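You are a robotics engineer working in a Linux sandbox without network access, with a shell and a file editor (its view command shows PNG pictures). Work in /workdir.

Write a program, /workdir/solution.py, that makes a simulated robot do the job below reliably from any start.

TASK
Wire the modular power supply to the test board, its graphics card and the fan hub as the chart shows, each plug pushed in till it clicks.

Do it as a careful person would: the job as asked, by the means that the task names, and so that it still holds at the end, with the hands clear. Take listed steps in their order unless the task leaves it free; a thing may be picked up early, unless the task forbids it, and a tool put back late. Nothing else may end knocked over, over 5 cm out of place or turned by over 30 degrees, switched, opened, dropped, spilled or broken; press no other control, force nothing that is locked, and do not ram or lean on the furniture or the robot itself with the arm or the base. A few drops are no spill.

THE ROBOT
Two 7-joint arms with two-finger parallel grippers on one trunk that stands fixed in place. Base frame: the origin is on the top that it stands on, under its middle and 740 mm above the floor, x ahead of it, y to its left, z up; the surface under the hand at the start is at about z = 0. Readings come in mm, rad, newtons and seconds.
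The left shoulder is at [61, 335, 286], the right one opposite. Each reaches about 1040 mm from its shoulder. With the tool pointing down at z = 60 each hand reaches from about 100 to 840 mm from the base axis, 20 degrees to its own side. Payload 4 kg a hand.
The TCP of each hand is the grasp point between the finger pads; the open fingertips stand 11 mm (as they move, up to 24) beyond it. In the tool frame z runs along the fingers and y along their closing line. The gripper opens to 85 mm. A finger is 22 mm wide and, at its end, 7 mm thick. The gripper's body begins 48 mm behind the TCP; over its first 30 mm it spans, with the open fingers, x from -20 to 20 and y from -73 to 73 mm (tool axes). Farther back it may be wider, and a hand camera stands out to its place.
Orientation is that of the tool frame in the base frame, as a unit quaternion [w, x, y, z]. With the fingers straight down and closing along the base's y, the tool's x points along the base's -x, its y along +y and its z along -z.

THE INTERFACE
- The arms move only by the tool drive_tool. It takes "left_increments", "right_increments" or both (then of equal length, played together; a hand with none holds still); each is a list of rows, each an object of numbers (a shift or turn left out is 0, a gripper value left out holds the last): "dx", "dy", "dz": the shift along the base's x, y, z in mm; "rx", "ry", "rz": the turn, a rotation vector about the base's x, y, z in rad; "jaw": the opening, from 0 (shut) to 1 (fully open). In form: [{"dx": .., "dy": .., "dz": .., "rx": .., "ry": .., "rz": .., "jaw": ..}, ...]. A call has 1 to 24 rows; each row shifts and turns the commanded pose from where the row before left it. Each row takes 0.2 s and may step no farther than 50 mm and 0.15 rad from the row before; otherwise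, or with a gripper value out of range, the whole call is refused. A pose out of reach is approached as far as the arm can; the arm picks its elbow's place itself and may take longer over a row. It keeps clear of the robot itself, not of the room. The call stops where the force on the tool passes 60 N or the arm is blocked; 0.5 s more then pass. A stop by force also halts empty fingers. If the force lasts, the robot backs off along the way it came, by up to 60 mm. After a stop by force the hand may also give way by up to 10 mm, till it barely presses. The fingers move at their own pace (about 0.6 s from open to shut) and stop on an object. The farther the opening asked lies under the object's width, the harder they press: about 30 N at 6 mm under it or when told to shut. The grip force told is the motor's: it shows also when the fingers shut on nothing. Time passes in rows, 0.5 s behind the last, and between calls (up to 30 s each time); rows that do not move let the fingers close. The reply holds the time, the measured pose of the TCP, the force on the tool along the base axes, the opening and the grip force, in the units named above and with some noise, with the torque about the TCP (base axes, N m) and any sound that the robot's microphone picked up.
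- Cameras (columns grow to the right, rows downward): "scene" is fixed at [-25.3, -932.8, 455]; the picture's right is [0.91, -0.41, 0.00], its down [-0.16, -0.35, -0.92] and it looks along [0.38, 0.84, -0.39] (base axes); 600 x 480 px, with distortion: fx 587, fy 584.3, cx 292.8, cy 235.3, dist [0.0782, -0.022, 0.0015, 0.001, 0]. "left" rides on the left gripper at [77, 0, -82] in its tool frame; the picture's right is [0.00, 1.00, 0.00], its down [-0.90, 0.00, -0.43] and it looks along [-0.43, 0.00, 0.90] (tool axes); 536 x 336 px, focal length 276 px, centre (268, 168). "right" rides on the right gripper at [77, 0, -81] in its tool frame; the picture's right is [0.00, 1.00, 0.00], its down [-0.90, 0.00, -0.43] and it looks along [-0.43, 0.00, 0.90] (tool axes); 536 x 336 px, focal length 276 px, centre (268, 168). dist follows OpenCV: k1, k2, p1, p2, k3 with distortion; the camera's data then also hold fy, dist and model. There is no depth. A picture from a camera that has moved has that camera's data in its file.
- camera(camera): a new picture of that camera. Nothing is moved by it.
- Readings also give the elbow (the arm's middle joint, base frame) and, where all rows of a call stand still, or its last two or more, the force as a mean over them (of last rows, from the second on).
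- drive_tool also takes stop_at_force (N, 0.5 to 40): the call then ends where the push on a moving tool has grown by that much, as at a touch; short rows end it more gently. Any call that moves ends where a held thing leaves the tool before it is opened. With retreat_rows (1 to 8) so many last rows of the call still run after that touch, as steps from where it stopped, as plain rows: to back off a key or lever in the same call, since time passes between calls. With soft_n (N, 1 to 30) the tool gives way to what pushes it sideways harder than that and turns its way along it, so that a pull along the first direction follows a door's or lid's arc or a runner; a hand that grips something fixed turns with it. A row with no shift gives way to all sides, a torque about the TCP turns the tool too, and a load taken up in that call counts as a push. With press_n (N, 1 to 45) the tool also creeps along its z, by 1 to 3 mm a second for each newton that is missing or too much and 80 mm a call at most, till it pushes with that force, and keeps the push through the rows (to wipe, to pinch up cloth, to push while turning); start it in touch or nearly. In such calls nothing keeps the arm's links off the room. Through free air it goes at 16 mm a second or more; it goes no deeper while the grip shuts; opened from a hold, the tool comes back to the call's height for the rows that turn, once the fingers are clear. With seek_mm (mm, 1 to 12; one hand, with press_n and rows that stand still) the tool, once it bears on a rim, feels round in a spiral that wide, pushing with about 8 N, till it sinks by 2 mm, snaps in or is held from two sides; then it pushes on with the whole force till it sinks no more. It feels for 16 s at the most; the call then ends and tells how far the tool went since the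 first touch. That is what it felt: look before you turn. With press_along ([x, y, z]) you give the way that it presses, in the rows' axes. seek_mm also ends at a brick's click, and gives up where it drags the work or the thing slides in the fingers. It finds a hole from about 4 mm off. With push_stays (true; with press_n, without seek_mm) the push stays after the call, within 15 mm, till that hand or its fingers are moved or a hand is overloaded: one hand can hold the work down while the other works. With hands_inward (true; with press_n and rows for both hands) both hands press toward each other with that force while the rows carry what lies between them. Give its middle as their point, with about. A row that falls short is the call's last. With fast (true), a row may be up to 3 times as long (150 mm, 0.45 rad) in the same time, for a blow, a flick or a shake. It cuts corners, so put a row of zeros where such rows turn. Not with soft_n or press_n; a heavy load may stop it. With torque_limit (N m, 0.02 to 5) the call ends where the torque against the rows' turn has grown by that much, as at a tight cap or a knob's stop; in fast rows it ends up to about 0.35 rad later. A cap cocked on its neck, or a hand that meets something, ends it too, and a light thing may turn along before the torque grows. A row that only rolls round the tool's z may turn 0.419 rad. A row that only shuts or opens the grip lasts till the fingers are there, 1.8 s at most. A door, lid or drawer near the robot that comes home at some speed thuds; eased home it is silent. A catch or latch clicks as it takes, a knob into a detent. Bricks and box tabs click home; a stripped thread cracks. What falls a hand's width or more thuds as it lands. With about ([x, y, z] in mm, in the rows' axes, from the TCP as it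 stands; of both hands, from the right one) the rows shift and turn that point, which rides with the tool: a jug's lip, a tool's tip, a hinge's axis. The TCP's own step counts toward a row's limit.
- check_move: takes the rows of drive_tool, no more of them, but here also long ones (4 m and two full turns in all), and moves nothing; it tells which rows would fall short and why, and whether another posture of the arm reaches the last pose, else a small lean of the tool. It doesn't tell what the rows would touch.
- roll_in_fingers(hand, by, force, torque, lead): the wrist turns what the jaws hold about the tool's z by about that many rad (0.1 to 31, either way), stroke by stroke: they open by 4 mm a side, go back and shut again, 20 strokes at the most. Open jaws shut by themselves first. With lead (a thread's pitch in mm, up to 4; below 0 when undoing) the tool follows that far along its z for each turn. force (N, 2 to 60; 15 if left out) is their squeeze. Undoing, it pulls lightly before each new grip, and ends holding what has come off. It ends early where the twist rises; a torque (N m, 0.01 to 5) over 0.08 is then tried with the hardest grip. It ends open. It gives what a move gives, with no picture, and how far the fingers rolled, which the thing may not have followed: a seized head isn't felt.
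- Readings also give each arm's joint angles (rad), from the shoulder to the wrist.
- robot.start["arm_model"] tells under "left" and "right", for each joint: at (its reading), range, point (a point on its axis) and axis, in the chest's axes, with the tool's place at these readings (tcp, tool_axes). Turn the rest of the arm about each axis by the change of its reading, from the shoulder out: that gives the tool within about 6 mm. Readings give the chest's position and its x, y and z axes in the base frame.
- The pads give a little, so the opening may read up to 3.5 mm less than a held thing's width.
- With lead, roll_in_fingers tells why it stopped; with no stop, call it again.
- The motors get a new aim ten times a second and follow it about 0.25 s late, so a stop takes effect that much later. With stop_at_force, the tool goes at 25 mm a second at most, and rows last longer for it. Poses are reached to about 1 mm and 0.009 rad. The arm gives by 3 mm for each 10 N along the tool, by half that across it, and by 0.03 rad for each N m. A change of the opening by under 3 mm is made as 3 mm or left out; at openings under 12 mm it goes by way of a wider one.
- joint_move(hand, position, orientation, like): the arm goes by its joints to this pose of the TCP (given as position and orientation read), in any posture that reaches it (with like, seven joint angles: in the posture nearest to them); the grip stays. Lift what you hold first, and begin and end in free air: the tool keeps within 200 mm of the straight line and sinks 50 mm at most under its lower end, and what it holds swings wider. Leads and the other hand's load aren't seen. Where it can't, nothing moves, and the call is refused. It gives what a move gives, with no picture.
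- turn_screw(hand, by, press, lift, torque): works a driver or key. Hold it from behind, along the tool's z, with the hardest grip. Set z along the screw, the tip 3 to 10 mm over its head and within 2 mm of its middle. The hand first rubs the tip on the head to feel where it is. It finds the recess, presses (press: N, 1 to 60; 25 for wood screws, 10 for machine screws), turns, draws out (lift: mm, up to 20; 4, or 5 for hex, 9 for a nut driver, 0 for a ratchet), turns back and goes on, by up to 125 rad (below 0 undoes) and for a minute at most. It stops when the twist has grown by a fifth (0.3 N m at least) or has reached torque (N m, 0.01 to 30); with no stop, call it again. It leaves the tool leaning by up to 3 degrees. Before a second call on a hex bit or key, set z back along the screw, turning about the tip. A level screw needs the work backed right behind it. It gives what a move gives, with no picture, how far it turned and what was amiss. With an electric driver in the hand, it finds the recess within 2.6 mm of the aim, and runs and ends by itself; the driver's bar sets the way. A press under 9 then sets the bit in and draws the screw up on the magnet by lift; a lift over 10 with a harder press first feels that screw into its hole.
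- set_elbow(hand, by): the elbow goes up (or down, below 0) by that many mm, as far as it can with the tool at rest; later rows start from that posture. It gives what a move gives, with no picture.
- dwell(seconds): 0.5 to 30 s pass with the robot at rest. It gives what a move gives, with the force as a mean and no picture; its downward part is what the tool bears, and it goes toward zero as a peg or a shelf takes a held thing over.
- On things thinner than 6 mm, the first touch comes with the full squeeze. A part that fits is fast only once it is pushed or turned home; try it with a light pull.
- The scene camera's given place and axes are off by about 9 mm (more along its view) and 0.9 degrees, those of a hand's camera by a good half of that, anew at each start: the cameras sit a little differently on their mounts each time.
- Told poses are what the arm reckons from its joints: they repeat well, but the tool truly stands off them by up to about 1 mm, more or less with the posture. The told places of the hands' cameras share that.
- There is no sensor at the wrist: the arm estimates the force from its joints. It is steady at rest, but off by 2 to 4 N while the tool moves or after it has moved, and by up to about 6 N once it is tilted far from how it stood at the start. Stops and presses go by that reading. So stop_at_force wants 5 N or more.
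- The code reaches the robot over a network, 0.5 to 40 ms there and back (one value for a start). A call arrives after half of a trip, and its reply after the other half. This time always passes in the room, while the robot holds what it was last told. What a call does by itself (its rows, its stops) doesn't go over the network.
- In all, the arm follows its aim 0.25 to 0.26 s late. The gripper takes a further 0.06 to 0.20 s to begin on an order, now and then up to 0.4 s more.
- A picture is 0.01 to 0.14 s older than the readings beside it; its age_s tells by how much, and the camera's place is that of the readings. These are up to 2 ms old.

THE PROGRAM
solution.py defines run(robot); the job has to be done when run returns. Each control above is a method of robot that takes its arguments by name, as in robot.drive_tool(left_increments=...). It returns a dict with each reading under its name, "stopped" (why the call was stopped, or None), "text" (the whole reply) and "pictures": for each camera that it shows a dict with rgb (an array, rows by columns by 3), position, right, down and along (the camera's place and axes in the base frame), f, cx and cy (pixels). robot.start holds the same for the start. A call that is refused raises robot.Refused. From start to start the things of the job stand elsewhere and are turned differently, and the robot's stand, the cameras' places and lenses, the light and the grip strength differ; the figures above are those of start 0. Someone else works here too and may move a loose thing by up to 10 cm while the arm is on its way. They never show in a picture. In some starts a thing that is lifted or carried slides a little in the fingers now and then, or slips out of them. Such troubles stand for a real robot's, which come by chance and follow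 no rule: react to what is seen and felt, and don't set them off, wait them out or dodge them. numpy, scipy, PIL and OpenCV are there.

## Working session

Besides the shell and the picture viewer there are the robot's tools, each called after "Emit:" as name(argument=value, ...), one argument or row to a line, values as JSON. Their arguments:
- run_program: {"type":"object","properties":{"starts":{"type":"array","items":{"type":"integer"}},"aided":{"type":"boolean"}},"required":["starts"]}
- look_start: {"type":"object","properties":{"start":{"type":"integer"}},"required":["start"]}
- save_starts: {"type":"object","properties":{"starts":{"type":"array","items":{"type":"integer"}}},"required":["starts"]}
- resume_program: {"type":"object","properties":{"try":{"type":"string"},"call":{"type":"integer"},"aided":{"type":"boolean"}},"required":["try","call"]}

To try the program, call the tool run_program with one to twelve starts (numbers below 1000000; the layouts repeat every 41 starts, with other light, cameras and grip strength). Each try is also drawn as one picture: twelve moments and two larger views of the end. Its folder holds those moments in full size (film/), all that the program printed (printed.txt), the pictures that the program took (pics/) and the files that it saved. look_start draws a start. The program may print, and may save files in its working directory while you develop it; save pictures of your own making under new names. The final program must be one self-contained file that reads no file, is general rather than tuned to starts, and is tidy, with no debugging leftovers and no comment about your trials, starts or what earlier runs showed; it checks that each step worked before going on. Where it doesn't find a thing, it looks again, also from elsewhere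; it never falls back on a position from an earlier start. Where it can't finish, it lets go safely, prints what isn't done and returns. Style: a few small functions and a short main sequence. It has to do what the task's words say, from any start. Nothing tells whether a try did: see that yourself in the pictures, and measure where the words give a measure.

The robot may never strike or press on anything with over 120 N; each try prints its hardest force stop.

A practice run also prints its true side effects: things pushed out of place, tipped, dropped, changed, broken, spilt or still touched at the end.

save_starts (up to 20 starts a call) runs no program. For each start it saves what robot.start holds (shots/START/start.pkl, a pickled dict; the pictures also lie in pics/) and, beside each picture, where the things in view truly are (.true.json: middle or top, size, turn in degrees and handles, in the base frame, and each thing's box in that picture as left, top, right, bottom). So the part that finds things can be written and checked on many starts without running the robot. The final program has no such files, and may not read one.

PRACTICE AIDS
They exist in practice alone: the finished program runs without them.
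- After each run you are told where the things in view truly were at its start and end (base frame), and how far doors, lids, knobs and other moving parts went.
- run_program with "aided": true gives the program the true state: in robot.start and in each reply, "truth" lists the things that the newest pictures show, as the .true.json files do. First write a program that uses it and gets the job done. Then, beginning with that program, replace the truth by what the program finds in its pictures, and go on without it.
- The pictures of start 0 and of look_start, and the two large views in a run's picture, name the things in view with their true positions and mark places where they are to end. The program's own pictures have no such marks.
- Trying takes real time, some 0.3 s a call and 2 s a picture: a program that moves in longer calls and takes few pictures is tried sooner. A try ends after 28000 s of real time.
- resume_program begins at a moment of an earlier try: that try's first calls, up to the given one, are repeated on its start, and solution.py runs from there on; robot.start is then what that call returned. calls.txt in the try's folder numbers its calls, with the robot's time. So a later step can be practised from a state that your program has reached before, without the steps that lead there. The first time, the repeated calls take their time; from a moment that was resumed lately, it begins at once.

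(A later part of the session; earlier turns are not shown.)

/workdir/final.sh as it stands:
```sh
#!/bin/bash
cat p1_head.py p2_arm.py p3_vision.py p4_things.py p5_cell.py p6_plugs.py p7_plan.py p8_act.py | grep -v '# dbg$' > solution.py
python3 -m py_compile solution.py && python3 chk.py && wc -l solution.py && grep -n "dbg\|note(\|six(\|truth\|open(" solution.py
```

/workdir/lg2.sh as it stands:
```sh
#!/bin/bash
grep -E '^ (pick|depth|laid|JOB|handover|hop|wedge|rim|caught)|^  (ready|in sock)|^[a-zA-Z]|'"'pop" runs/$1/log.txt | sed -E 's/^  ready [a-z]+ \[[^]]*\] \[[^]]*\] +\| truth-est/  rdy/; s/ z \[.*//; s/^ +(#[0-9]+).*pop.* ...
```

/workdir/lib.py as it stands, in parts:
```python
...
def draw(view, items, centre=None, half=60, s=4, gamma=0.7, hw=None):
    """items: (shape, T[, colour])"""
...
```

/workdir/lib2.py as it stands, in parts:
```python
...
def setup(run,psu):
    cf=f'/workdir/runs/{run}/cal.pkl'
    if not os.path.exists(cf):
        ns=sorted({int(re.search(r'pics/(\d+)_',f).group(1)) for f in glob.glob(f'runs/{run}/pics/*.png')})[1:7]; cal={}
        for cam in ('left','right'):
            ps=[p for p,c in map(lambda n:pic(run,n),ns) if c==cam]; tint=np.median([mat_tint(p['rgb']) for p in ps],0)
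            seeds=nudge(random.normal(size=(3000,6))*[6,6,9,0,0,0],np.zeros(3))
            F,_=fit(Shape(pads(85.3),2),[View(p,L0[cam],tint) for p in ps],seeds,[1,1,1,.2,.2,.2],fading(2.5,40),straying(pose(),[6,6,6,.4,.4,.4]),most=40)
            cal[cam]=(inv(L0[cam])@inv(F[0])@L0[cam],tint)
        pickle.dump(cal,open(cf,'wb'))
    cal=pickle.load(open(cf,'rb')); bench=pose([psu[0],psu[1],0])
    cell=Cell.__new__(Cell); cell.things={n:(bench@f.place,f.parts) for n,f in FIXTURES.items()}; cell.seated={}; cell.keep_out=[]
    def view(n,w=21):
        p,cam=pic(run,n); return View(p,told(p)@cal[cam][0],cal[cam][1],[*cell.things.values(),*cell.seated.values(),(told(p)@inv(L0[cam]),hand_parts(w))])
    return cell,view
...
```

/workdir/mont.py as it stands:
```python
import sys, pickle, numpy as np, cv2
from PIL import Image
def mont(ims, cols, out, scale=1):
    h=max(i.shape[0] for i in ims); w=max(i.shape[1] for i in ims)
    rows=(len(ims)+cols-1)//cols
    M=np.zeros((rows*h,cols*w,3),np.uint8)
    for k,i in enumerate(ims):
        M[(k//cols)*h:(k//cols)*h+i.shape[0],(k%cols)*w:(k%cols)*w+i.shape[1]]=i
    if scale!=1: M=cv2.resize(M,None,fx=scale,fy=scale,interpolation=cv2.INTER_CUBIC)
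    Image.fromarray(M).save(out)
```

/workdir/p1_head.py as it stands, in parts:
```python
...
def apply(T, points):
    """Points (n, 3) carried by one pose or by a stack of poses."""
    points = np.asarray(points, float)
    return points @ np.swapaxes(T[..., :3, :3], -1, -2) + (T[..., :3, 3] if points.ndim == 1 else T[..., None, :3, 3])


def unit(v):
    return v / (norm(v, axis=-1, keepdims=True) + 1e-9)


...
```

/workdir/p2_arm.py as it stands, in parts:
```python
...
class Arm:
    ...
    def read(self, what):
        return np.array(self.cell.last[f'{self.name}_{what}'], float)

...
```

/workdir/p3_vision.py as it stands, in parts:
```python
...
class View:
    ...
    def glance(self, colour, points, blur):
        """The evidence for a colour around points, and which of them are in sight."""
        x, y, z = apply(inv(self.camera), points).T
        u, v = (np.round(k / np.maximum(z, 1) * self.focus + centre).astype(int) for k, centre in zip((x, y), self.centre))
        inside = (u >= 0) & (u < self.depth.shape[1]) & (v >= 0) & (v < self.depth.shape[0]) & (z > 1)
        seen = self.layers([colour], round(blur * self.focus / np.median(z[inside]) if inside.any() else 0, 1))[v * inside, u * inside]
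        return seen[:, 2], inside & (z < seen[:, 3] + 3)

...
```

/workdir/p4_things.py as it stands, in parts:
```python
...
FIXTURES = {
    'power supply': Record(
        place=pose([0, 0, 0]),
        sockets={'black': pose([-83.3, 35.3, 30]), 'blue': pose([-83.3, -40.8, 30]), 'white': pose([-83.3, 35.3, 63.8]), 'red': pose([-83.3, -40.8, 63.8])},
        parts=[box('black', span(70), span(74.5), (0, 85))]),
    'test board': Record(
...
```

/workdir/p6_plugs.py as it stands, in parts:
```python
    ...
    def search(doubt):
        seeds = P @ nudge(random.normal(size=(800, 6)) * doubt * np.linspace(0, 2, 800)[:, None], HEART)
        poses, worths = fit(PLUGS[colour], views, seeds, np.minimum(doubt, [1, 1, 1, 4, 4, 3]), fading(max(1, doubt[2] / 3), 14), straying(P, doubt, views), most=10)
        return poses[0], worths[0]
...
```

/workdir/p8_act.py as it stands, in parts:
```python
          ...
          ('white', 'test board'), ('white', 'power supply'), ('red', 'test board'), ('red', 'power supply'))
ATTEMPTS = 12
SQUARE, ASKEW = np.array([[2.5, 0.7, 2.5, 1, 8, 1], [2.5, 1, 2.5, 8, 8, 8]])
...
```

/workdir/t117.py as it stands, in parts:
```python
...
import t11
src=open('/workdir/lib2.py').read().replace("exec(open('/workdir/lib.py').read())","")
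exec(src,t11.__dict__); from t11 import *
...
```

```bash
cd /workdir; ./lg2.sh 056_start421; grep -n -E "^ (JOB|pick|laid)|option|  plug|standin" runs/056_start421/log.txt | cut -c1-170 | head -70
```

```text
 |bench [514.5 -144.8 0. 0. 0. 0.4] [0.3 0.32]
 |table l lead 30 150 |XX red-p plug must be taken anew |laid 375 246
 |table l lead 15 163 |XX red-p something is in the way of the fingers
 |socket l body 30 122 |rdy [-0.2 0.5 -0.2] y-1 t91 |rim -0.5~3.7 |d7.1 F |caught 0.4 |wedge [0.5 8.3] 1 |ok red-p |in?0.79,-0.6 |in?0.67,-0.1
34: JOB red power supply 0 connect
67:  plug red [357.9 182.3  11.5] [144  41 -40] -0.9 0.31 0.63 | truth-est [ 0.6 -0.7 -0.5] yaw 173.0 tilt 48 z [-2.0, 37.0]
68:  option table left lead 45 [-0.5  0.3  0.8] -100 63.2 0.7 148.5
69:  option table left lead 45 [-0.8  0.4  0.5] -90 62.6 1.3 148.3
70:  option table left lead 45 [ 0.5 -0.3 -0.8] -100 63.2 1.9 149.1
71:  option table left lead 45 [ 0.8 -0.4 -0.5] -90 62.6 2.5 148.9
72:  option table right lead 45 [-0.9  0.4  0.1] -83 62.2 5.7 160.1
73:  option table right lead 45 [ 0.9 -0.4 -0.1] -83 62.2 8.9 161.7
84:  option table left lead 30 [-0.3  0.8  0.5] -87 65.1 0.8 150.5
85:  option table left lead 45 [-0.1  0.9  0.4] -86 64.7 3.1 151.2
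86:  option table right lead 30 [-0.3  0.8  0.5] -87 65.1 1.9 161.1
87:  option table right lead 45 [-0.1  0.9  0.4] -86 64.7 3.5 161.4
88:  option table right lead 45 [ 0.1 -0.9 -0.4] -86 64.7 5.0 162.2
89: pick table left lead 30 -87 [357.9 182.3  11.5 -67.4 -32.9 143.2] 150
108: laid [375.3 246.8  12.2 -41.7  16.8  86.1]
116: JOB red power supply 1 connect
146:  plug red [280.5 193.4   6. ] [-154   -2    4] 0.3 0.38 0.66 | truth-est [ 0.2 -0.6  0.6] yaw 207.0 tilt 94 z [-1.0, 16.0]
147:  option table left lead 15 [ 0.9 -0.3  0.2] -46 77.2 2.1 163.2
148:  option table left lead 15 [-0.9  0.3 -0.2] -46 77.2 2.8 163.6
149:  option table right lead 15 [-0.9  0.3 -0.2] -46 77.2 3.6 174.0
150:  option table right lead 15 [ 0.9 -0.3  0.2] -46 77.2 4.2 174.3
151: pick table left lead 15 -46 [ 280.5  193.4    6.    -1.4   -6.3 -153.6] 163
169: JOB red power supply 2 connect
205:  plug red [281.5 191.2   6. ] [-152   -2   -3] 1.5 0.4 0.71 | truth-est [ 0.1 -0.9  0.6] yaw 207.0 tilt 93 z [-1.0, 16.0]
206:  option socket left body 40 [-0.8 -0.  -0.6] -17 110.3 11.5 124.0
207:  option socket left body 30 [0.9 0.  0.5] -17 110.5 11.5 121.9
208:  option socket left body 40 [ 0.8 -0.   0.6] -17 110.3 13.6 124.8
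209: pick socket left body 30 -17 [ 281.5  191.2    6.    -4.3    3.5 -152.2] 122
```

```bash
cd /workdir && ls -d runs/* | python3 -c "
import sys
for l in sys.stdin:
    l=l.strip()
    try: s=int(l.split('start')[1])
    except: continue
    if s%41 in (1,27,34,35): print(l,s%41)
"; ls shots | tr '\n' ' '; head -30 y1.py; head -40 xf.py
```

```text
runs/032_start83 1
runs/033_start68 27
runs/033_start76 35
runs/033_start83 1
runs/034_start83 1
runs/035_start76 35
runs/036_start76 35
runs/037_start76 35
runs/038_start157 34
runs/039_start157 34
0 1 10 11 12 13 14 15 16 17 18 19 2 20 21 22 23 24 25 26 27 28 29 3 30 31 32 33 34 35 36 37 38 39 4 5 6 7 8 9 
def run(robot):
    cell = restore(robot, STATE)
    arm = cell.left
    B = cell.things['test board'][0]
    def show():
        cell.robot.camera(camera='scene')
        print('lead', [apply(inv(B), np.array(t['corners'])).round().tolist() for t in LOG.truth if t['name'].startswith('eight')])
    P = B @ pose([19.4, 161.7, 5], turn('z', 30.9))
    L = P @ pose([-38, 0, -1])
    pivot = apply(B, [-83., 101, 0])
    def swung(T, a): return pose(pivot) @ pose(axes=turn('z', a)) @ pose(-pivot) @ T
    best = []
    for lean in (-30, -40, -50):
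      for H in (pose(), HALF_TURN):
       for end in (45, 55, 65):
        G = L @ leaning(lean) @ pose([0, 0, 0 - tip(8)]) @ H
        G = raised(G, 1 - apply(G, finger_points(8))[:, 2].min())
        last = raised(swung(L, end), 30) @ leaning(-45) @ inv(L @ leaning(0)) @ L @ leaning(0) @ inv(leaning(0)) @ inv(L) @ G if 0 else raised(swung(G, end), 30)
        c, chain = arm.plan([poised(G, 60), G] + [raised(swung(G, a), 25) for a in np.linspace(0, end, 4)], None, [arm.other.rest])
        best.append((c + lean - end / 3, lean, end, G, chain))
    print([(round(b[0]), b[1], b[2]) for b in best])
    c, lean, end, G, chain = min(best, key=lambda b: b[0])
    arm.jaws(24); arm.reach(poised(G, 60), chain[0]); arm.shift(poised(G, 15)); arm.ease(G); arm.jaws(0)
    arm.grip = Record(pose=inv(L) @ arm.tool, width=arm.width)
    arm.shift(pose([0, 0, 20] - 4 * P[:3, 0]) @ arm.tool, 5)
    T = arm.tool
    arm.follow(*[swung(pose(-3 * P[:3, 0]) @ T, a) for a in np.linspace(0, end, 4)[1:]])
    show()
    for want in range(14, 56, 2):

_work_on = work_on
def work_on(cell, job, jobs):
    if not hasattr(cell, 'forced'):
        r = np.random.default_rng(int(abs(sum(cell.robot.start['left_position'])) * 10))
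        cell.forced = list(r.permutation(['black', 'blue', 'blue', 'white', 'white', 'red', 'red', 'red'])[:2]); print(' forced', cell.forced)
    _work_on(cell, job, jobs)
    if job.colour in cell.forced and cell.done(job):
        cell.forced = [c for c in cell.forced if c != job.colour]
        attempt(cell, lift_clear, job, jobs)
```

```bash
cd /workdir && sed -i 's/^ATTEMPTS = 12/ATTEMPTS = 17/' p8_act.py && ./final.sh; mkdir -p bak/c16 && cp p[1-8]_*.py solution.py bak/c16/; ls -d runs/*start4[2-9][0-9]
```

```text
undefined: set()
1641 solution.py
runs/055_start420
runs/055_start421
runs/055_start422
runs/055_start423
runs/055_start424
runs/056_start421
```

Emit:
run_program(
  starts=[425,426,427,428,429,430,431,432,433,434,435,436],
)

```text
start 425: the program ran to its end; ended at 2461 s after 1332 calls; force stops 0; side effects: none; picture: runs/057_start425/film.png
truly, at the start (base frame, mm): twenty-four-pin power lead middle [230.0, -243.0, 6.0]; black twenty-four-pin plug middle [333.0, -247.0, 7.0], turned -117.0 degrees; black twenty-four-pin plug middle [295.0, -324.0, 7.0], turned -117.0 degrees; eight-pin power lead middle [337.0, 247.0, 8.0]; white eight-pin plug middle [457.0, 236.0, 7.0], turned -106.0 degrees; white eight-pin plug middle [436.0, 190.0, 7.0], turned -105.0 degrees; six-pin power lead middle [283.0, 282.0, 4.0]; red six-pin plug middle [351.0, 368.0, 7.0], turned -52.0 degrees; red six-pin plug middle [382.0, 329.0, 7.0], turned -52.0 degrees; four-pin power lead middle [242.0, -481.0, 3.0]; blue four-pin plug middle [332.0, -450.0, 7.0], turned -87.0 degrees; blue four-pin plug middle [335.0, -504.0, 7.0], turned -87.0 degrees; wiring chart middle [617.0, 254.0, 133.0], turned -90.0 degrees
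truly, at the end (base frame, mm): twenty-four-pin power lead middle [355.0, -33.0, 64.0]; black twenty-four-pin plug middle [418.0, -107.0, 32.0], turned -91.0 degrees; black twenty-four-pin plug middle [397.0, -7.0, 42.0], turned 180.0 degrees; eight-pin power lead middle [401.0, -1.0, 97.0]; white eight-pin plug middle [463.0, 116.0, 42.0], turned -90.0 degrees; white eight-pin plug middle [418.0, -107.0, 66.0], turned -92.0 degrees; six-pin power lead middle [327.0, -85.0, 114.0]; red six-pin plug middle [419.0, -183.0, 66.0], turned -90.0 degrees; red six-pin plug middle [300.0, 12.0, 126.0], turned 90.0 degrees; four-pin power lead middle [294.0, -150.0, 41.0]; blue four-pin plug middle [417.0, -183.0, 32.0], turned -90.0 degrees; blue four-pin plug middle [280.0, -143.0, 36.0], turned -90.0 degrees
blue plug, power supply: the right arm was held back
white plug, power supply: the plug did not find the socket
white plug, power supply: the plug must be taken anew

start 426: the program ran to its end; ended at 2096 s after 1042 calls; force stops 0; side effects: none; picture: runs/057_start426/film.png
truly, at the start (base frame, mm): twenty-four-pin power lead middle [282.0, -245.0, 7.0]; black twenty-four-pin plug middle [365.0, -182.0, 7.0], turned -77.0 degrees; black twenty-four-pin plug middle [384.0, -266.0, 7.0], turned -77.0 degrees; eight-pin power lead middle [232.0, 273.0, 4.0]; white eight-pin plug middle [348.0, 255.0, 7.0], turned -112.0 degrees; white eight-pin plug middle [329.0, 207.0, 7.0], turned -112.0 degrees; six-pin power lead middle [237.0, 368.0, 4.0]; red six-pin plug middle [335.0, 417.0, 7.0], turned -77.0 degrees; red six-pin plug middle [347.0, 368.0, 7.0], turned -77.0 degrees; four-pin power lead middle [281.0, -444.0, 3.0];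 blue four-pin plug middle [377.0, -449.0, 7.0], turned -110.0 degrees; blue four-pin plug middle [359.0, -500.0, 7.0], turned -110.0 degrees; wiring chart middle [637.0, 181.0, 133.0], turned -90.0 degrees
truly, at the end (base frame, mm): twenty-four-pin power lead middle [356.0, -31.0, 62.0]; black twenty-four-pin plug middle [419.0, -107.0, 32.0], turned -91.0 degrees; black twenty-four-pin plug middle [397.0, -7.0, 42.0], turned -180.0 degrees; eight-pin power lead middle [406.0, -6.0, 79.0]; white eight-pin plug middle [463.0, 117.0, 42.0], turned -89.0 degrees; white eight-pin plug middle [419.0, -107.0, 65.0], turned -92.0 degrees; six-pin power lead middle [315.0, -86.0, 109.0]; red six-pin plug middle [299.0, 12.0, 126.0], turned 91.0 degrees; red six-pin plug middle [419.0, -183.0, 66.0], turned -89.0 degrees; four-pin power lead middle [292.0, -149.0, 41.0]; blue four-pin plug middle [419.0, -183.0, 32.0], turned -90.0 degrees; blue four-pin plug middle [278.0, -143.0, 36.0], turned -90.0 degrees
white plug, test board: the right arm was held back
white plug, power supply: the plug must be taken anew
red plug, test board: the left arm was held back

start 427: the program ran to its end; ended at 1677 s after 853 calls; force stops 0; side effects: none; picture: runs/057_start427/film.png
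truly, at the start (base frame, mm): twenty-four-pin power lead middle [307.0, -302.0, 6.0]; black twenty-four-pin plug middle [374.0, -223.0, 7.0], turned -65.0 degrees; black twenty-four-pin plug middle [411.0, -301.0, 7.0], turned -65.0 degrees; eight-pin power lead middle [239.0, 295.0, 6.0]; white eight-pin plug middle [357.0, 275.0, 7.0], turned -109.0 degrees; white eight-pin plug middle [333.0, 232.0, 7.0], turned -109.0 degrees; six-pin power lead middle [341.0, 289.0, 4.0]; red six-pin plug middle [451.0, 292.0, 7.0], turned -102.0 degrees; red six-pin plug middle [441.0, 243.0, 7.0], turned -102.0 degrees; four-pin power lead middle [324.0, -460.0, 3.0]; blue four-pin plug middle [419.0, -469.0, 7.0], turned -112.0 degrees; blue four-pin plug middle [399.0, -519.0, 7.0], turned -112.0 degrees; wiring chart middle [611.0, 227.0, 133.0], turned -93.0 degrees
truly, at the end (base frame, mm): twenty-four-pin power lead middle [363.0, -26.0, 71.0]; black twenty-four-pin plug middle [419.0, -107.0, 32.0], turned -90.0 degrees; black twenty-four-pin plug middle [397.0, -7.0, 42.0], turned -180.0 degrees; eight-pin power lead middle [381.0, 16.0, 74.0]; white eight-pin plug middle [418.0, -107.0, 66.0], turned -92.0 degrees; white eight-pin plug middle [464.0, 117.0, 42.0], turned -90.0 degrees; six-pin power lead middle [349.0, -71.0, 108.0]; red six-pin plug middle [419.0, -183.0, 66.0], turned -90.0 degrees; red six-pin plug middle [299.0, 12.0, 126.0], turned 91.0 degrees; four-pin power lead middle [294.0, -149.0, 43.0]; blue four-pin plug middle [419.0, -183.0, 32.0], turned -90.0 degrees; blue four-pin plug middle [279.0, -143.0, 36.0], turned -90.0 degrees

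start 428: the program ran to its end; ended at 3502 s after 1725 calls; force stops 0; side effects: none; picture: runs/057_start428/film.png
truly, at the start (base frame, mm): twenty-four-pin power lead middle [276.0, -242.0, 7.0]; black twenty-four-pin plug middle [372.0, -198.0, 7.0], turned -93.0 degrees; black twenty-four-pin plug middle [368.0, -283.0, 7.0], turned -92.0 degrees; eight-pin power lead middle [201.0, 254.0, 4.0]; white eight-pin plug middle [317.0, 272.0, 7.0], turned -94.0 degrees; white eight-pin plug middle [313.0, 220.0, 7.0], turned -94.0 degrees; six-pin power lead middle [314.0, 325.0, 4.0]; red six-pin plug middle [422.0, 347.0, 7.0], turned -92.0 degrees; red six-pin plug middle [421.0, 297.0, 7.0], turned -92.0 degrees; four-pin power lead middle [398.0, -397.0, 3.0]; blue four-pin plug middle [474.0, -339.0, 7.0], turned -69.0 degrees; blue four-pin plug middle [494.0, -389.0, 7.0], turned -69.0 degrees; wiring chart middle [607.0, 209.0, 133.0], turned -80.0 degrees
truly, at the end (base frame, mm): twenty-four-pin power lead middle [348.0, -43.0, 69.0]; black twenty-four-pin plug middle [418.0, -107.0, 32.0], turned -91.0 degrees; black twenty-four-pin plug middle [397.0, -7.0, 42.0], turned 180.0 degrees; eight-pin power lead middle [438.0, -15.0, 80.0]; white eight-pin plug middle [464.0, 117.0, 42.0], turned -90.0 degrees; white eight-pin plug middle [419.0, -107.0, 66.0], turned -90.0 degrees; six-pin power lead middle [353.0, -73.0, 111.0]; red six-pin plug middle [419.0, -183.0, 65.0], turned -90.0 degrees; red six-pin plug middle [300.0, 12.0, 126.0], turned 90.0 degrees; four-pin power lead middle [295.0, -145.0, 44.0]; blue four-pin plug middle [419.0, -183.0, 32.0], turned -91.0 degrees; blue four-pin plug middle [278.0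, -143.0, 36.0], turned -90.0 degrees
white plug, power supply: the plug slipped out of the fingers
white plug, power supply: no loose plug was found that a hand can get at
white plug, power supply: no loose plug was found that a hand can get at
white plug, test board: the jaws missed the plug
white plug, power supply: no loose plug was found that a hand can get at
white plug, test board: the plug could not be drawn out
white plug, power supply: the jaws missed the plug
red plug, test board: the plug must be taken anew

start 429: the program ran to its end; ended at 2277 s after 1143 calls; force stops 0; side effects: none; picture: runs/057_start429/film.png
truly, at the start (base frame, mm): twenty-four-pin power lead middle [280.0, -284.0, 8.0]; black twenty-four-pin plug middle [359.0, -216.0, 7.0], turned -75.0 degrees; black twenty-four-pin plug middle [381.0, -299.0, 7.0], turned -75.0 degrees; eight-pin power lead middle [201.0, 238.0, 4.0]; white eight-pin plug middle [317.0, 248.0, 7.0], turned -98.0 degrees; white eight-pin plug middle [310.0, 196.0, 7.0], turned -98.0 degrees; six-pin power lead middle [312.0, 296.0, 4.0]; red six-pin plug middle [405.0, 345.0, 7.0], turned -67.0 degrees; red six-pin plug middle [424.0, 299.0, 7.0], turned -67.0 degrees; four-pin power lead middle [312.0, -529.0, 3.0]; blue four-pin plug middle [400.0, -491.0, 7.0], turned -83.0 degrees; blue four-pin plug middle [406.0, -545.0, 7.0], turned -83.0 degrees; wiring chart middle [615.0, 149.0, 133.0], turned -95.0 degrees
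truly, at the end (base frame, mm): twenty-four-pin power lead middle [377.0, -74.0, 65.0]; black twenty-four-pin plug middle [419.0, -157.0, 32.0], turned -91.0 degrees; eight-pin power lead middle [386.0, -44.0, 67.0]; white eight-pin plug middle [419.0, -157.0, 65.0], turned -90.0 degrees; six-pin power lead middle [355.0, -123.0, 112.0]; red six-pin plug middle [419.0, -233.0, 66.0], turned -91.0 degrees; red six-pin plug middle [300.0, -38.0, 126.0], turned 91.0 degrees; four-pin power lead middle [295.0, -196.0, 43.0]; blue four-pin plug middle [419.0, -233.0, 32.0], turned -90.0 degrees; blue four-pin plug middle [279.0, -193.0, 36.0], turned -90.0 degrees
black plug, test board: something is in the way of the fingers
black plug, test board: the plug must be taken anew
red plug, test board: the plug slipped out of the fingers
red plug, test board: the plug slipped out of the fingers

start 430: the program ran to its end; ended at 2147 s after 1095 calls; force stops 0; side effects: none; picture: runs/057_start430/film.png
truly, at the start (base frame, mm): twenty-four-pin power lead middle [265.0, -249.0, 6.0]; black twenty-four-pin plug middle [355.0, -200.0, 7.0], turned -86.0 degrees; black twenty-four-pin plug middle [363.0, -280.0, 7.0], turned -83.0 degrees; eight-pin power lead middle [317.0, 358.0, 9.0]; white eight-pin plug middle [399.0, 274.0, 7.0], turned -146.0 degrees; white eight-pin plug middle [347.0, 242.0, 7.0], turned -156.0 degrees; six-pin power lead middle [294.0, 371.0, 4.0]; red six-pin plug middle [401.0, 403.0, 7.0], turned -86.0 degrees; red six-pin plug middle [400.0, 368.0, 7.0], turned -79.0 degrees; four-pin power lead middle [384.0, -542.0, 3.0]; blue four-pin plug middle [438.0, -463.0, 7.0], turned -51.0 degrees; blue four-pin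 plug middle [472.0, -505.0, 7.0], turned -51.0 degrees; wiring chart middle [625.0, 205.0, 133.0], turned -95.0 degrees
truly, at the end (base frame, mm): twenty-four-pin power lead middle [365.0, -26.0, 65.0]; black twenty-four-pin plug middle [418.0, -107.0, 32.0], turned -91.0 degrees; black twenty-four-pin plug middle [397.0, -7.0, 42.0], turned 180.0 degrees; eight-pin power lead middle [384.0, 13.0, 70.0]; white eight-pin plug middle [419.0, -107.0, 66.0], turned -90.0 degrees; white eight-pin plug middle [463.0, 117.0, 42.0], turned -90.0 degrees; six-pin power lead middle [338.0, -93.0, 112.0]; red six-pin plug middle [419.0, -183.0, 66.0], turned -90.0 degrees; red six-pin plug middle [299.0, 13.0, 126.0], turned 89.0 degrees; four-pin power lead middle [296.0, -147.0, 44.0]; blue four-pin plug middle [419.0, -183.0, 32.0], turned -90.0 degrees; blue four-pin plug middle [279.0, -143.0, 36.0], turned -90.0 degrees
blue plug, power supply: the plug did not click
the red plug came out of the test board
red plug, test board: the jaws missed the plug

start 431: the program ran to its end; ended at 1893 s after 968 calls; force stops 0; side effects: none; picture: runs/057_start431/film.png
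truly, at the start (base frame, mm): twenty-four-pin power lead middle [138.0, -218.0, 14.0]; black twenty-four-pin plug middle [240.0, -226.0, 7.0], turned -119.0 degrees; black twenty-four-pin plug middle [198.0, -301.0, 7.0], turned -119.0 degrees; eight-pin power lead middle [84.0, 223.0, 4.0]; white eight-pin plug middle [201.0, 223.0, 7.0], turned -103.0 degrees; white eight-pin plug middle [189.0, 172.0, 7.0], turned -103.0 degrees; six-pin power lead middle [219.0, 310.0, 4.0]; red six-pin plug middle [320.0, 267.0, 7.0], turned -126.0 degrees; red six-pin plug middle [290.0, 227.0, 7.0], turned -126.0 degrees; four-pin power lead middle [211.0, -439.0, 3.0]; blue four-pin plug middle [293.0, -390.0, 7.0], turned -75.0 degrees; blue four-pin plug middle [306.0, -442.0, 7.0], turned -75.0 degrees; wiring chart middle [492.0, 173.0, 133.0], turned -88.0 degrees
truly, at the end (base frame, mm): twenty-four-pin power lead middle [219.0, -78.0, 72.0]; black twenty-four-pin plug middle [269.0, -157.0, 32.0], turned -90.0 degrees; black twenty-four-pin plug middle [247.0, -57.0, 42.0], turned -180.0 degrees; eight-pin power lead middle [235.0, -39.0, 70.0]; white eight-pin plug middle [269.0, -157.0, 66.0], turned -90.0 degrees; six-pin power lead middle [203.0, -119.0, 111.0]; red six-pin plug middle [268.0, -233.0, 66.0], turned -91.0 degrees; red six-pin plug middle [150.0, -38.0, 126.0], turned 90.0 degrees; four-pin power lead middle [145.0, -197.0, 42.0]; blue four-pin plug middle [269.0, -233.0, 32.0], turned -90.0 degrees; blue four-pin plug middle [129.0, -193.0, 36.0], turned -90.0 degrees
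blue plug, power supply: the plug must be taken anew

start 432: the program ran to its end; ended at 7308 s after 3696 calls; force stops 0; side effects: none; picture: runs/057_start432/film.png
truly, at the start (base frame, mm): twenty-four-pin power lead middle [295.0, -250.0, 6.0]; black twenty-four-pin plug middle [353.0, -168.0, 7.0], turned -60.0 degrees; black twenty-four-pin plug middle [398.0, -232.0, 7.0], turned -58.0 degrees; eight-pin power lead middle [259.0, 284.0, 4.0]; white eight-pin plug middle [373.0, 255.0, 7.0], turned -117.0 degrees; white eight-pin plug middle [349.0, 208.0, 7.0], turned -117.0 degrees; six-pin power lead middle [306.0, 452.0, 4.0]; red six-pin plug middle [413.0, 430.0, 7.0], turned -115.0 degrees; red six-pin plug middle [392.0, 384.0, 7.0], turned -115.0 degrees; four-pin power lead middle [399.0, -467.0, 3.0]; blue four-pin plug middle [459.0, -393.0, 7.0], turned -55.0 degrees; blue four-pin plug middle [490.0, -437.0, 7.0], turned -55.0 degrees; wiring chart middle [598.0, 222.0, 133.0], turned -88.0 degrees
truly, at the end (base frame, mm): twenty-four-pin power lead middle [364.0, -27.0, 67.0]; black twenty-four-pin plug middle [418.0, -106.0, 32.0], turned -92.0 degrees; black twenty-four-pin plug middle [397.0, -7.0, 42.0], turned 180.0 degrees; eight-pin power lead middle [401.0, 23.0, 92.0]; white eight-pin plug middle [462.0, 116.0, 43.0], turned -90.0 degrees; white eight-pin plug middle [419.0, -107.0, 67.0], turned -91.0 degrees; six-pin power lead middle [351.0, -79.0, 113.0]; red six-pin plug middle [419.0, -183.0, 66.0], turned -90.0 degrees; red six-pin plug middle [299.0, 13.0, 126.0], turned 90.0 degrees; four-pin power lead middle [298.0, -143.0, 41.0]; blue four-pin plug middle [419.0, -183.0, 31.0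], turned -90.0 degrees; blue four-pin plug middle [279.0, -143.0, 36.0], turned -90.0 degrees
black plug, test board: the plug must be taken anew
white plug, power supply: the plug has turned in the fingers
white plug, power supply: the left arm was held back
the white plug came out of the test board
white plug, test board: the plug must be taken anew
white plug, test board: the jaws missed the plug
white plug, power supply: no loose plug was found that a hand can get at
white plug, power supply: the plug is no longer there
white plug, test board: the jaws missed the plug
white plug, test board: the jaws missed the plug
white plug, test board: the plug did not click
white plug, test board: the plug is no longer there
white plug, test board: something is in the way of the fingers
white plug, test board: the plug slipped out of the fingers
white plug, test board: no loose plug was found that a hand can get at
white plug, test board: the jaws missed the plug
white plug, test board: the plug must be taken anew
white plug, test board: no loose plug was found that a hand can get at
white plug, test board: the plug did not find the socket
white plug, power supply: something is in the way of the fingers
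white plug, power supply: the plug must be taken anew
white plug, power supply: the plug must be taken anew

start 433: the program ran to its end; ended at 5018 s after 2587 calls; force stops 0; side effects: none; picture: runs/057_start433/film.png
truly, at the start (base frame, mm): twenty-four-pin power lead middle [253.0, -270.0, 6.0]; black twenty-four-pin plug middle [347.0, -226.0, 7.0], turned -90.0 degrees; black twenty-four-pin plug middle [347.0, -312.0, 7.0], turned -89.0 degrees; eight-pin power lead middle [212.0, 217.0, 4.0]; white eight-pin plug middle [328.0, 240.0, 7.0], turned -92.0 degrees; white eight-pin plug middle [326.0, 188.0, 7.0], turned -92.0 degrees; six-pin power lead middle [254.0, 396.0, 4.0]; red six-pin plug middle [362.0, 415.0, 7.0], turned -93.0 degrees; red six-pin plug middle [359.0, 365.0, 7.0], turned -93.0 degrees; four-pin power lead middle [418.0, -354.0, 3.0]; blue four-pin plug middle [486.0, -287.0, 7.0], turned -62.0 degrees; blue four-pin plug middle [511.0, -335.0, 7.0], turned -62.0 degrees; wiring chart middle [612.0, 196.0, 133.0], turned -83.0 degrees
truly, at the end (base frame, mm): twenty-four-pin power lead middle [357.0, -31.0, 66.0]; black twenty-four-pin plug middle [419.0, -107.0, 32.0], turned -91.0 degrees; black twenty-four-pin plug middle [397.0, -7.0, 42.0], turned 180.0 degrees; eight-pin power lead middle [431.0, -19.0, 94.0]; white eight-pin plug middle [464.0, 117.0, 42.0], turned -90.0 degrees; white eight-pin plug middle [418.0, -107.0, 66.0], turned -90.0 degrees; six-pin power lead middle [347.0, -77.0, 106.0]; red six-pin plug middle [299.0, 12.0, 126.0], turned 88.0 degrees; red six-pin plug middle [418.0, -183.0, 65.0], turned -91.0 degrees; four-pin power lead middle [290.0, -159.0, 44.0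]; blue four-pin plug middle [419.0, -183.0, 31.0], turned -90.0 degrees; blue four-pin plug middle [279.0, -143.0, 36.0], turned -90.0 degrees
white plug, power supply: the plug did not click
red plug, power supply: the plug must be taken anew
red plug, power supply: the plug did not find the socket
the red plug came out of the test board
red plug, power supply: the plug did not find the socket
red plug, power supply: the plug did not click
red plug, power supply: the plug must be taken anew
red plug, power supply: something is in the way of the fingers
red plug, power supply: something is in the way of the fingers
red plug, power supply: the left arm did not get out of the way
red plug, power supply: the plug must be taken anew
red plug, power supply: no loose plug was found that a hand can get at
red plug, test board: the jaws missed the plug

start 434: the program ran to its end; ended at 2331 s after 1150 calls; force stops 0; side effects: none; picture: runs/057_start434/film.png
truly, at the start (base frame, mm): twenty-four-pin power lead middle [292.0, -226.0, 8.0]; black twenty-four-pin plug middle [381.0, -168.0, 7.0], turned -85.0 degrees; black twenty-four-pin plug middle [389.0, -253.0, 7.0], turned -85.0 degrees; eight-pin power lead middle [211.0, 230.0, 4.0]; white eight-pin plug middle [328.0, 239.0, 7.0], turned -99.0 degrees; white eight-pin plug middle [320.0, 187.0, 7.0], turned -99.0 degrees; six-pin power lead middle [257.0, 356.0, 4.0]; red six-pin plug middle [365.0, 375.0, 7.0], turned -93.0 degrees; red six-pin plug middle [362.0, 325.0, 7.0], turned -93.0 degrees; four-pin power lead middle [472.0, -277.0, 3.0]; blue four-pin plug middle [565.0, -301.0, 7.0], turned -121.0 degrees; blue four-pin plug middle [537.0, -347.0, 7.0], turned -121.0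 degrees; wiring chart middle [647.0, 231.0, 133.0], turned -89.0 degrees
truly, at the end (base frame, mm): twenty-four-pin power lead middle [350.0, -41.0, 71.0]; black twenty-four-pin plug middle [419.0, -107.0, 32.0], turned -91.0 degrees; black twenty-four-pin plug middle [397.0, -6.0, 42.0], turned -180.0 degrees; eight-pin power lead middle [404.0, -6.0, 87.0]; white eight-pin plug middle [464.0, 117.0, 42.0], turned -91.0 degrees; white eight-pin plug middle [419.0, -107.0, 66.0], turned -90.0 degrees; six-pin power lead middle [332.0, -57.0, 116.0]; red six-pin plug middle [418.0, -183.0, 66.0], turned -92.0 degrees; red six-pin plug middle [299.0, 12.0, 126.0], turned 89.0 degrees; four-pin power lead middle [291.0, -163.0, 46.0]; blue four-pin plug middle [419.0, -183.0, 32.0], turned -91.0 degrees; blue four-pin plug middle [278.0, -143.0, 36.0], turned -90.0 degrees
black plug, test board: something is in the way of the fingers
black plug, test board: the plug must be taken anew
white plug, power supply: the plug must be taken anew
white plug, power supply: the left arm did not get out of the way
white plug, power supply: the left arm did not get there

start 435: the program ran to its end; ended at 4820 s after 2379 calls; force stops 0; side effects: none; picture: runs/057_start435/film.png
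truly, at the start (base frame, mm): twenty-four-pin power lead middle [190.0, -407.0, 6.0]; black twenty-four-pin plug middle [252.0, -324.0, 7.0], turned -61.0 degrees; black twenty-four-pin plug middle [293.0, -400.0, 7.0], turned -61.0 degrees; eight-pin power lead middle [87.0, 176.0, 4.0]; white eight-pin plug middle [203.0, 162.0, 7.0], turned -110.0 degrees; white eight-pin plug middle [185.0, 113.0, 7.0], turned -110.0 degrees; six-pin power lead middle [201.0, 285.0, 4.0]; red six-pin plug middle [309.0, 303.0, 7.0], turned -93.0 degrees; red six-pin plug middle [306.0, 253.0, 7.0], turned -93.0 degrees; four-pin power lead middle [334.0, -470.0, 3.0]; blue four-pin plug middle [428.0, -497.0, 7.0], turned -127.0 degrees; blue four-pin plug middle [395.0, -540.0, 7.0], turned -127.0 degrees; wiring chart middle [456.0, 100.0, 133.0], turned -91.0 degrees
truly, at the end (base frame, mm): twenty-four-pin power lead middle [245.0, -158.0, 49.0]; black twenty-four-pin plug middle [268.0, -207.0, 32.0], turned -91.0 degrees; black twenty-four-pin plug middle [247.0, -107.0, 42.0], turned 180.0 degrees; eight-pin power lead middle [252.0, -100.0, 66.0]; white eight-pin plug middle [313.0, 17.0, 42.0], turned -91.0 degrees; white eight-pin plug middle [269.0, -207.0, 65.0], turned -89.0 degrees; six-pin power lead middle [184.0, -165.0, 109.0]; red six-pin plug middle [269.0, -283.0, 66.0], turned -90.0 degrees; red six-pin plug middle [149.0, -88.0, 126.0], turned 90.0 degrees; four-pin power lead middle [166.0, -268.0, 37.0]; blue four-pin plug middle [129.0, -243.0, 36.0], turned -90.0 degrees; blue four-pin plug middle [268.0, -283.0, 32.0], turned -91.0 degrees
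black plug, power supply: the left arm was held back
black plug, test board: no loose plug was found that a hand can get at
black plug, test board: no loose plug was found that a hand can get at
black plug, test board: the plug must be taken anew
black plug, test board: the plug must be taken anew
black plug, test board: the plug must be taken anew
black plug, test board: the plug must be taken anew
black plug, test board: the plug must be taken anew
black plug, test board: the plug slipped out of the fingers
black plug, power supply: no loose plug was found that a hand can get at
white plug, power supply: the plug must be taken anew

start 436: the program ran to its end; ended at 1896 s after 986 calls; force stops 0; side effects: none; picture: runs/057_start436/film.png
truly, at the start (base frame, mm): twenty-four-pin power lead middle [412.0, -258.0, 6.0]; black twenty-four-pin plug middle [499.0, -206.0, 7.0], turned -80.0 degrees; black twenty-four-pin plug middle [513.0, -290.0, 7.0], turned -80.0 degrees; eight-pin power lead middle [308.0, 341.0, 4.0]; white eight-pin plug middle [424.0, 353.0, 7.0], turned -97.0 degrees; white eight-pin plug middle [418.0, 301.0, 7.0], turned -97.0 degrees; six-pin power lead middle [324.0, 482.0, 4.0]; red six-pin plug middle [431.0, 504.0, 7.0], turned -91.0 degrees; red six-pin plug middle [430.0, 455.0, 7.0], turned -91.0 degrees; four-pin power lead middle [322.0, -324.0, 3.0]; blue four-pin plug middle [417.0, -317.0, 7.0], turned -102.0 degrees; blue four-pin plug middle [405.0, -370.0, 7.0], turned -102.0 degrees; wiring chart middle [600.0, 310.0, 133.0], turned -85.0 degrees
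truly, at the end (base frame, mm): twenty-four-pin power lead middle [350.0, 64.0, 68.0]; black twenty-four-pin plug middle [418.0, -6.0, 32.0], turned -91.0 degrees; black twenty-four-pin plug middle [397.0, 93.0, 43.0], turned 180.0 degrees; eight-pin power lead middle [399.0, 102.0, 92.0]; white eight-pin plug middle [463.0, 217.0, 42.0], turned -90.0 degrees; white eight-pin plug middle [419.0, -7.0, 66.0], turned -90.0 degrees; six-pin power lead middle [348.0, 24.0, 101.0]; red six-pin plug middle [419.0, -83.0, 66.0], turned -90.0 degrees; red six-pin plug middle [299.0, 113.0, 126.0], turned 91.0 degrees; four-pin power lead middle [296.0, -45.0, 44.0]; blue four-pin plug middle [419.0, -83.0, 32.0], turned -91.0 degrees; blue four-pin plug middle [279.0, -43.0, 36.0], turned -90.0 degrees; red seal ring middle [156.0, -700.0, 15.0], turned -90.0 degrees; seal holder middle [156.0, -700.0, 9.0], turned -90.0 degrees; white pump top middle [276.0, -745.0, 16.0], turned -90.0 degrees
black plug, test board: the jaws missed the plug
```

```bash
cd /workdir; cmp solution.py runs/057_start429/solution.py && cmp solution.py bak/c16/solution.py && echo same; ls runs/057_start429/film; grep -c "Not done" runs/057_*/printed.txt; for r in 429 431 432 436; do ls runs/057_start$r/pics/*.png | sed 's/.*pics\///; s/\.png//; s/_left/l/; s/_right/r/' | sort -n | tail -22 | tr '\n' ' '; echo; done
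```

```text
same
00_0s.png
01_57s.png
02_111s.png
03_204s.png
04_321s.png
05_500s.png
06_809s.png
07_997s.png
08_1228s.png
09_1511s.png
10_1870s.png
11_2277s.png
runs/057_start425/printed.txt:0
runs/057_start426/printed.txt:0
runs/057_start427/printed.txt:0
runs/057_start428/printed.txt:0
runs/057_start429/printed.txt:0
runs/057_start430/printed.txt:0
runs/057_start431/printed.txt:0
runs/057_start432/printed.txt:0
runs/057_start433/printed.txt:0
runs/057_start434/printed.txt:0
runs/057_start435/printed.txt:0
runs/057_start436/printed.txt:0
1040l 1055l 1056r 1058l 1059r 1076r 1095r 1102r 1111l 1114l 1118l 1125l 1132l 1145l 1146r 1148l 1149r 1166r 1191r 1195r 1201r 1204r 
855l 857r 858l 875l 876l 879r 907r 914r 924l 927l 931l 936l 947r 965r 966l 968r 969l 987l 1013r 1019r 1023r 1026r 
3624l 3640l 3641r 3643l 3644r 3664r 3683r 3687r 3693l 3696l 3700l 3705l 3712l 3726l 3727r 3729l 3730r 3747r 3767r 3772r 3781l 3784l 
891l 905l 906r 908l 909r 931r 951r 954r 959l 962l 967l 972l 980l 994l 995r 997l 998r 1015r 1035r 1039r 1046l 1049l 
```

View /workdir/runs/057_start429/film.png

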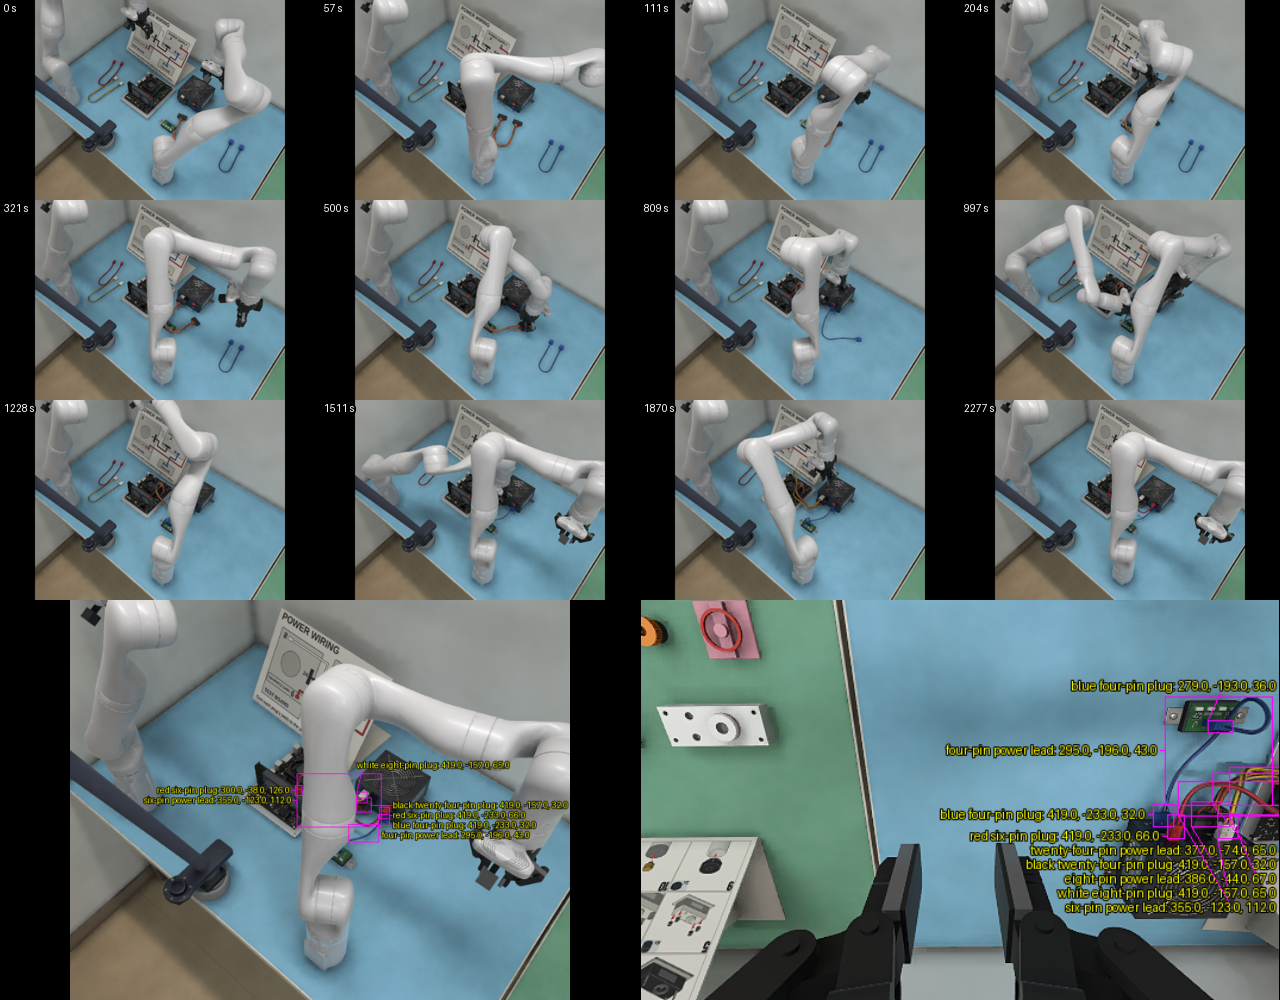

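```bash
cd /workdir && cat > t119.py <<'E'
import glob,cv2,numpy as np
from PIL import Image
from mont import mont
ims=[]
for run,ns in ((429,[1191,1195,1201,1204]),(431,[1013,1019,1023,1026]),(432,[3767,3772,3781,3784])):
    for n in ns:
        f=glob.glob(f'runs/057_start{run}/pics/{n}_*.png')[0]
        im=(255*(np.array(Image.open(f).convert('RGB'))/255.)**0.7).astype(np.uint8); cv2.putText(im,f'{run}:{n}',(3,16),0,.6,(255,255,0),2); ims.append(im)
mont(ims,4,'v/a.png')
E
python3 t119.py
```

```text
(no output)
```

View /workdir/v/a.png

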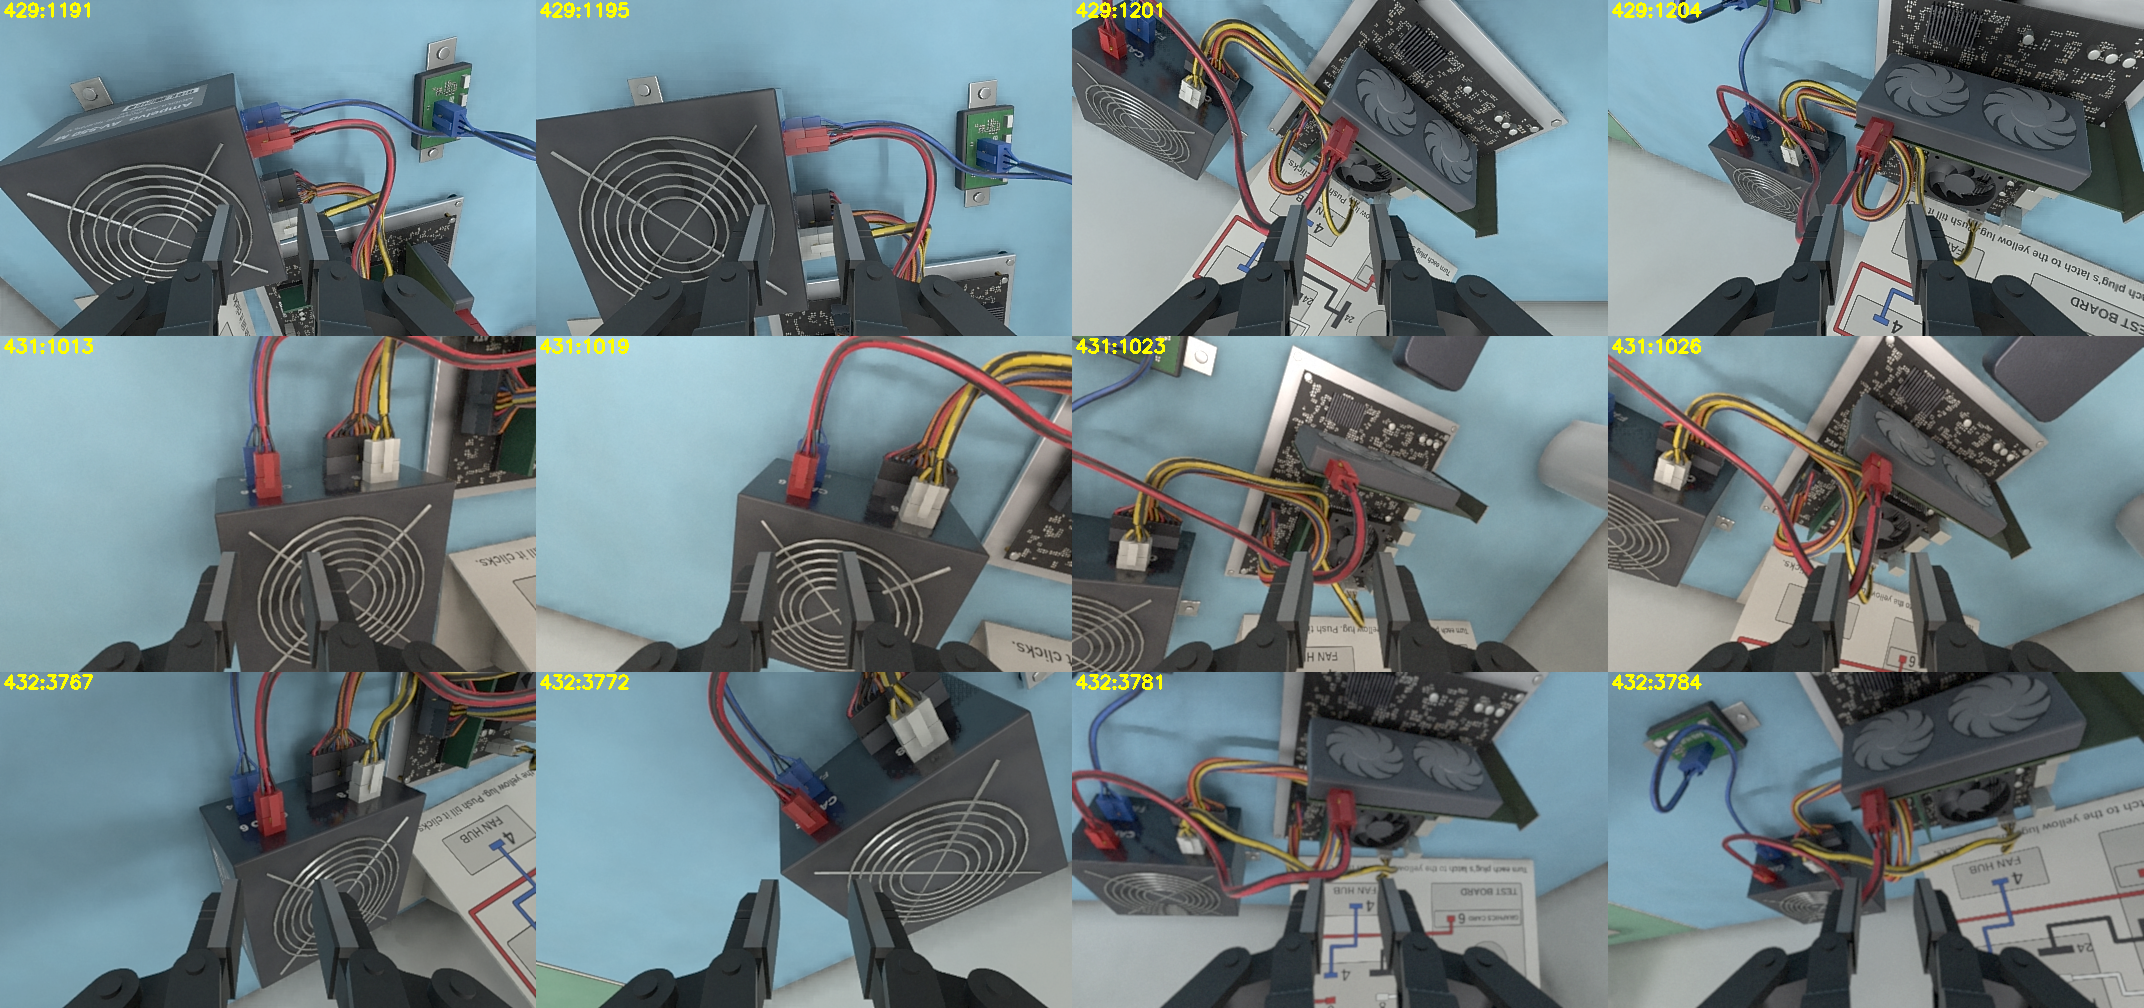

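```bash
cd /workdir && cat > t120.py <<'E'
exec(open('/workdir/lib2.py').read())
ims=[]
for run,psu,colour in (('057_start429',(512,-192.5),'black'),('057_start429',(512,-192.5),'white'),('057_start431',(362,-192.5),'white'),('057_start432',(512,-142.5),'white')):
    cell,view=setup(run,psu); S=cell.things['test board'][0]@FIXTURES['test board'].sockets[colour]; c=apply(S,[-4,0,0])
    ns=sorted({int(re.search(r'pics/(\d+)_',f).group(1)) for f in glob.glob(f'runs/{run}/pics/*.png')})[-32:]; cand=[]
    for n in ns:
        v=view(n,28); seen=v.glance(colour,apply(S,[[-4,0,6.],[-12,0,0],[-4,0,-6.]]),1)[1].sum(); d=v.camera[:3,3]-c
        if seen>=2: cand.append((norm(d)/max(np.hypot(*unit(d)[:2]),0.3),n,v))
    pick=sorted(sorted(cand,key=lambda k:k[0])[:3]+[max(cand,key=lambda k:k[1])],key=lambda k:k[1]); print(run,colour,[k[1] for k in pick],'last',ns[-1])
    for _,n,v in pick:
        im=draw(v,[],c,half=45,s=4); cv2.putText(im,f'{run[-3:]} {colour} {n}',(3,18),0,.6,(255,255,0),2); ims.append(im)
mont(ims,4,'v/a.png')
E
python3 t120.py
```

```text
057_start429 black [1095, 1118, 1204, 1204] last 1204
057_start429 white [1055, 1058, 1204, 1204] last 1204
057_start431 white [857, 931, 936, 1026] last 1026
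057_start432 white [3569, 3574, 3612, 3784] last 3784
```

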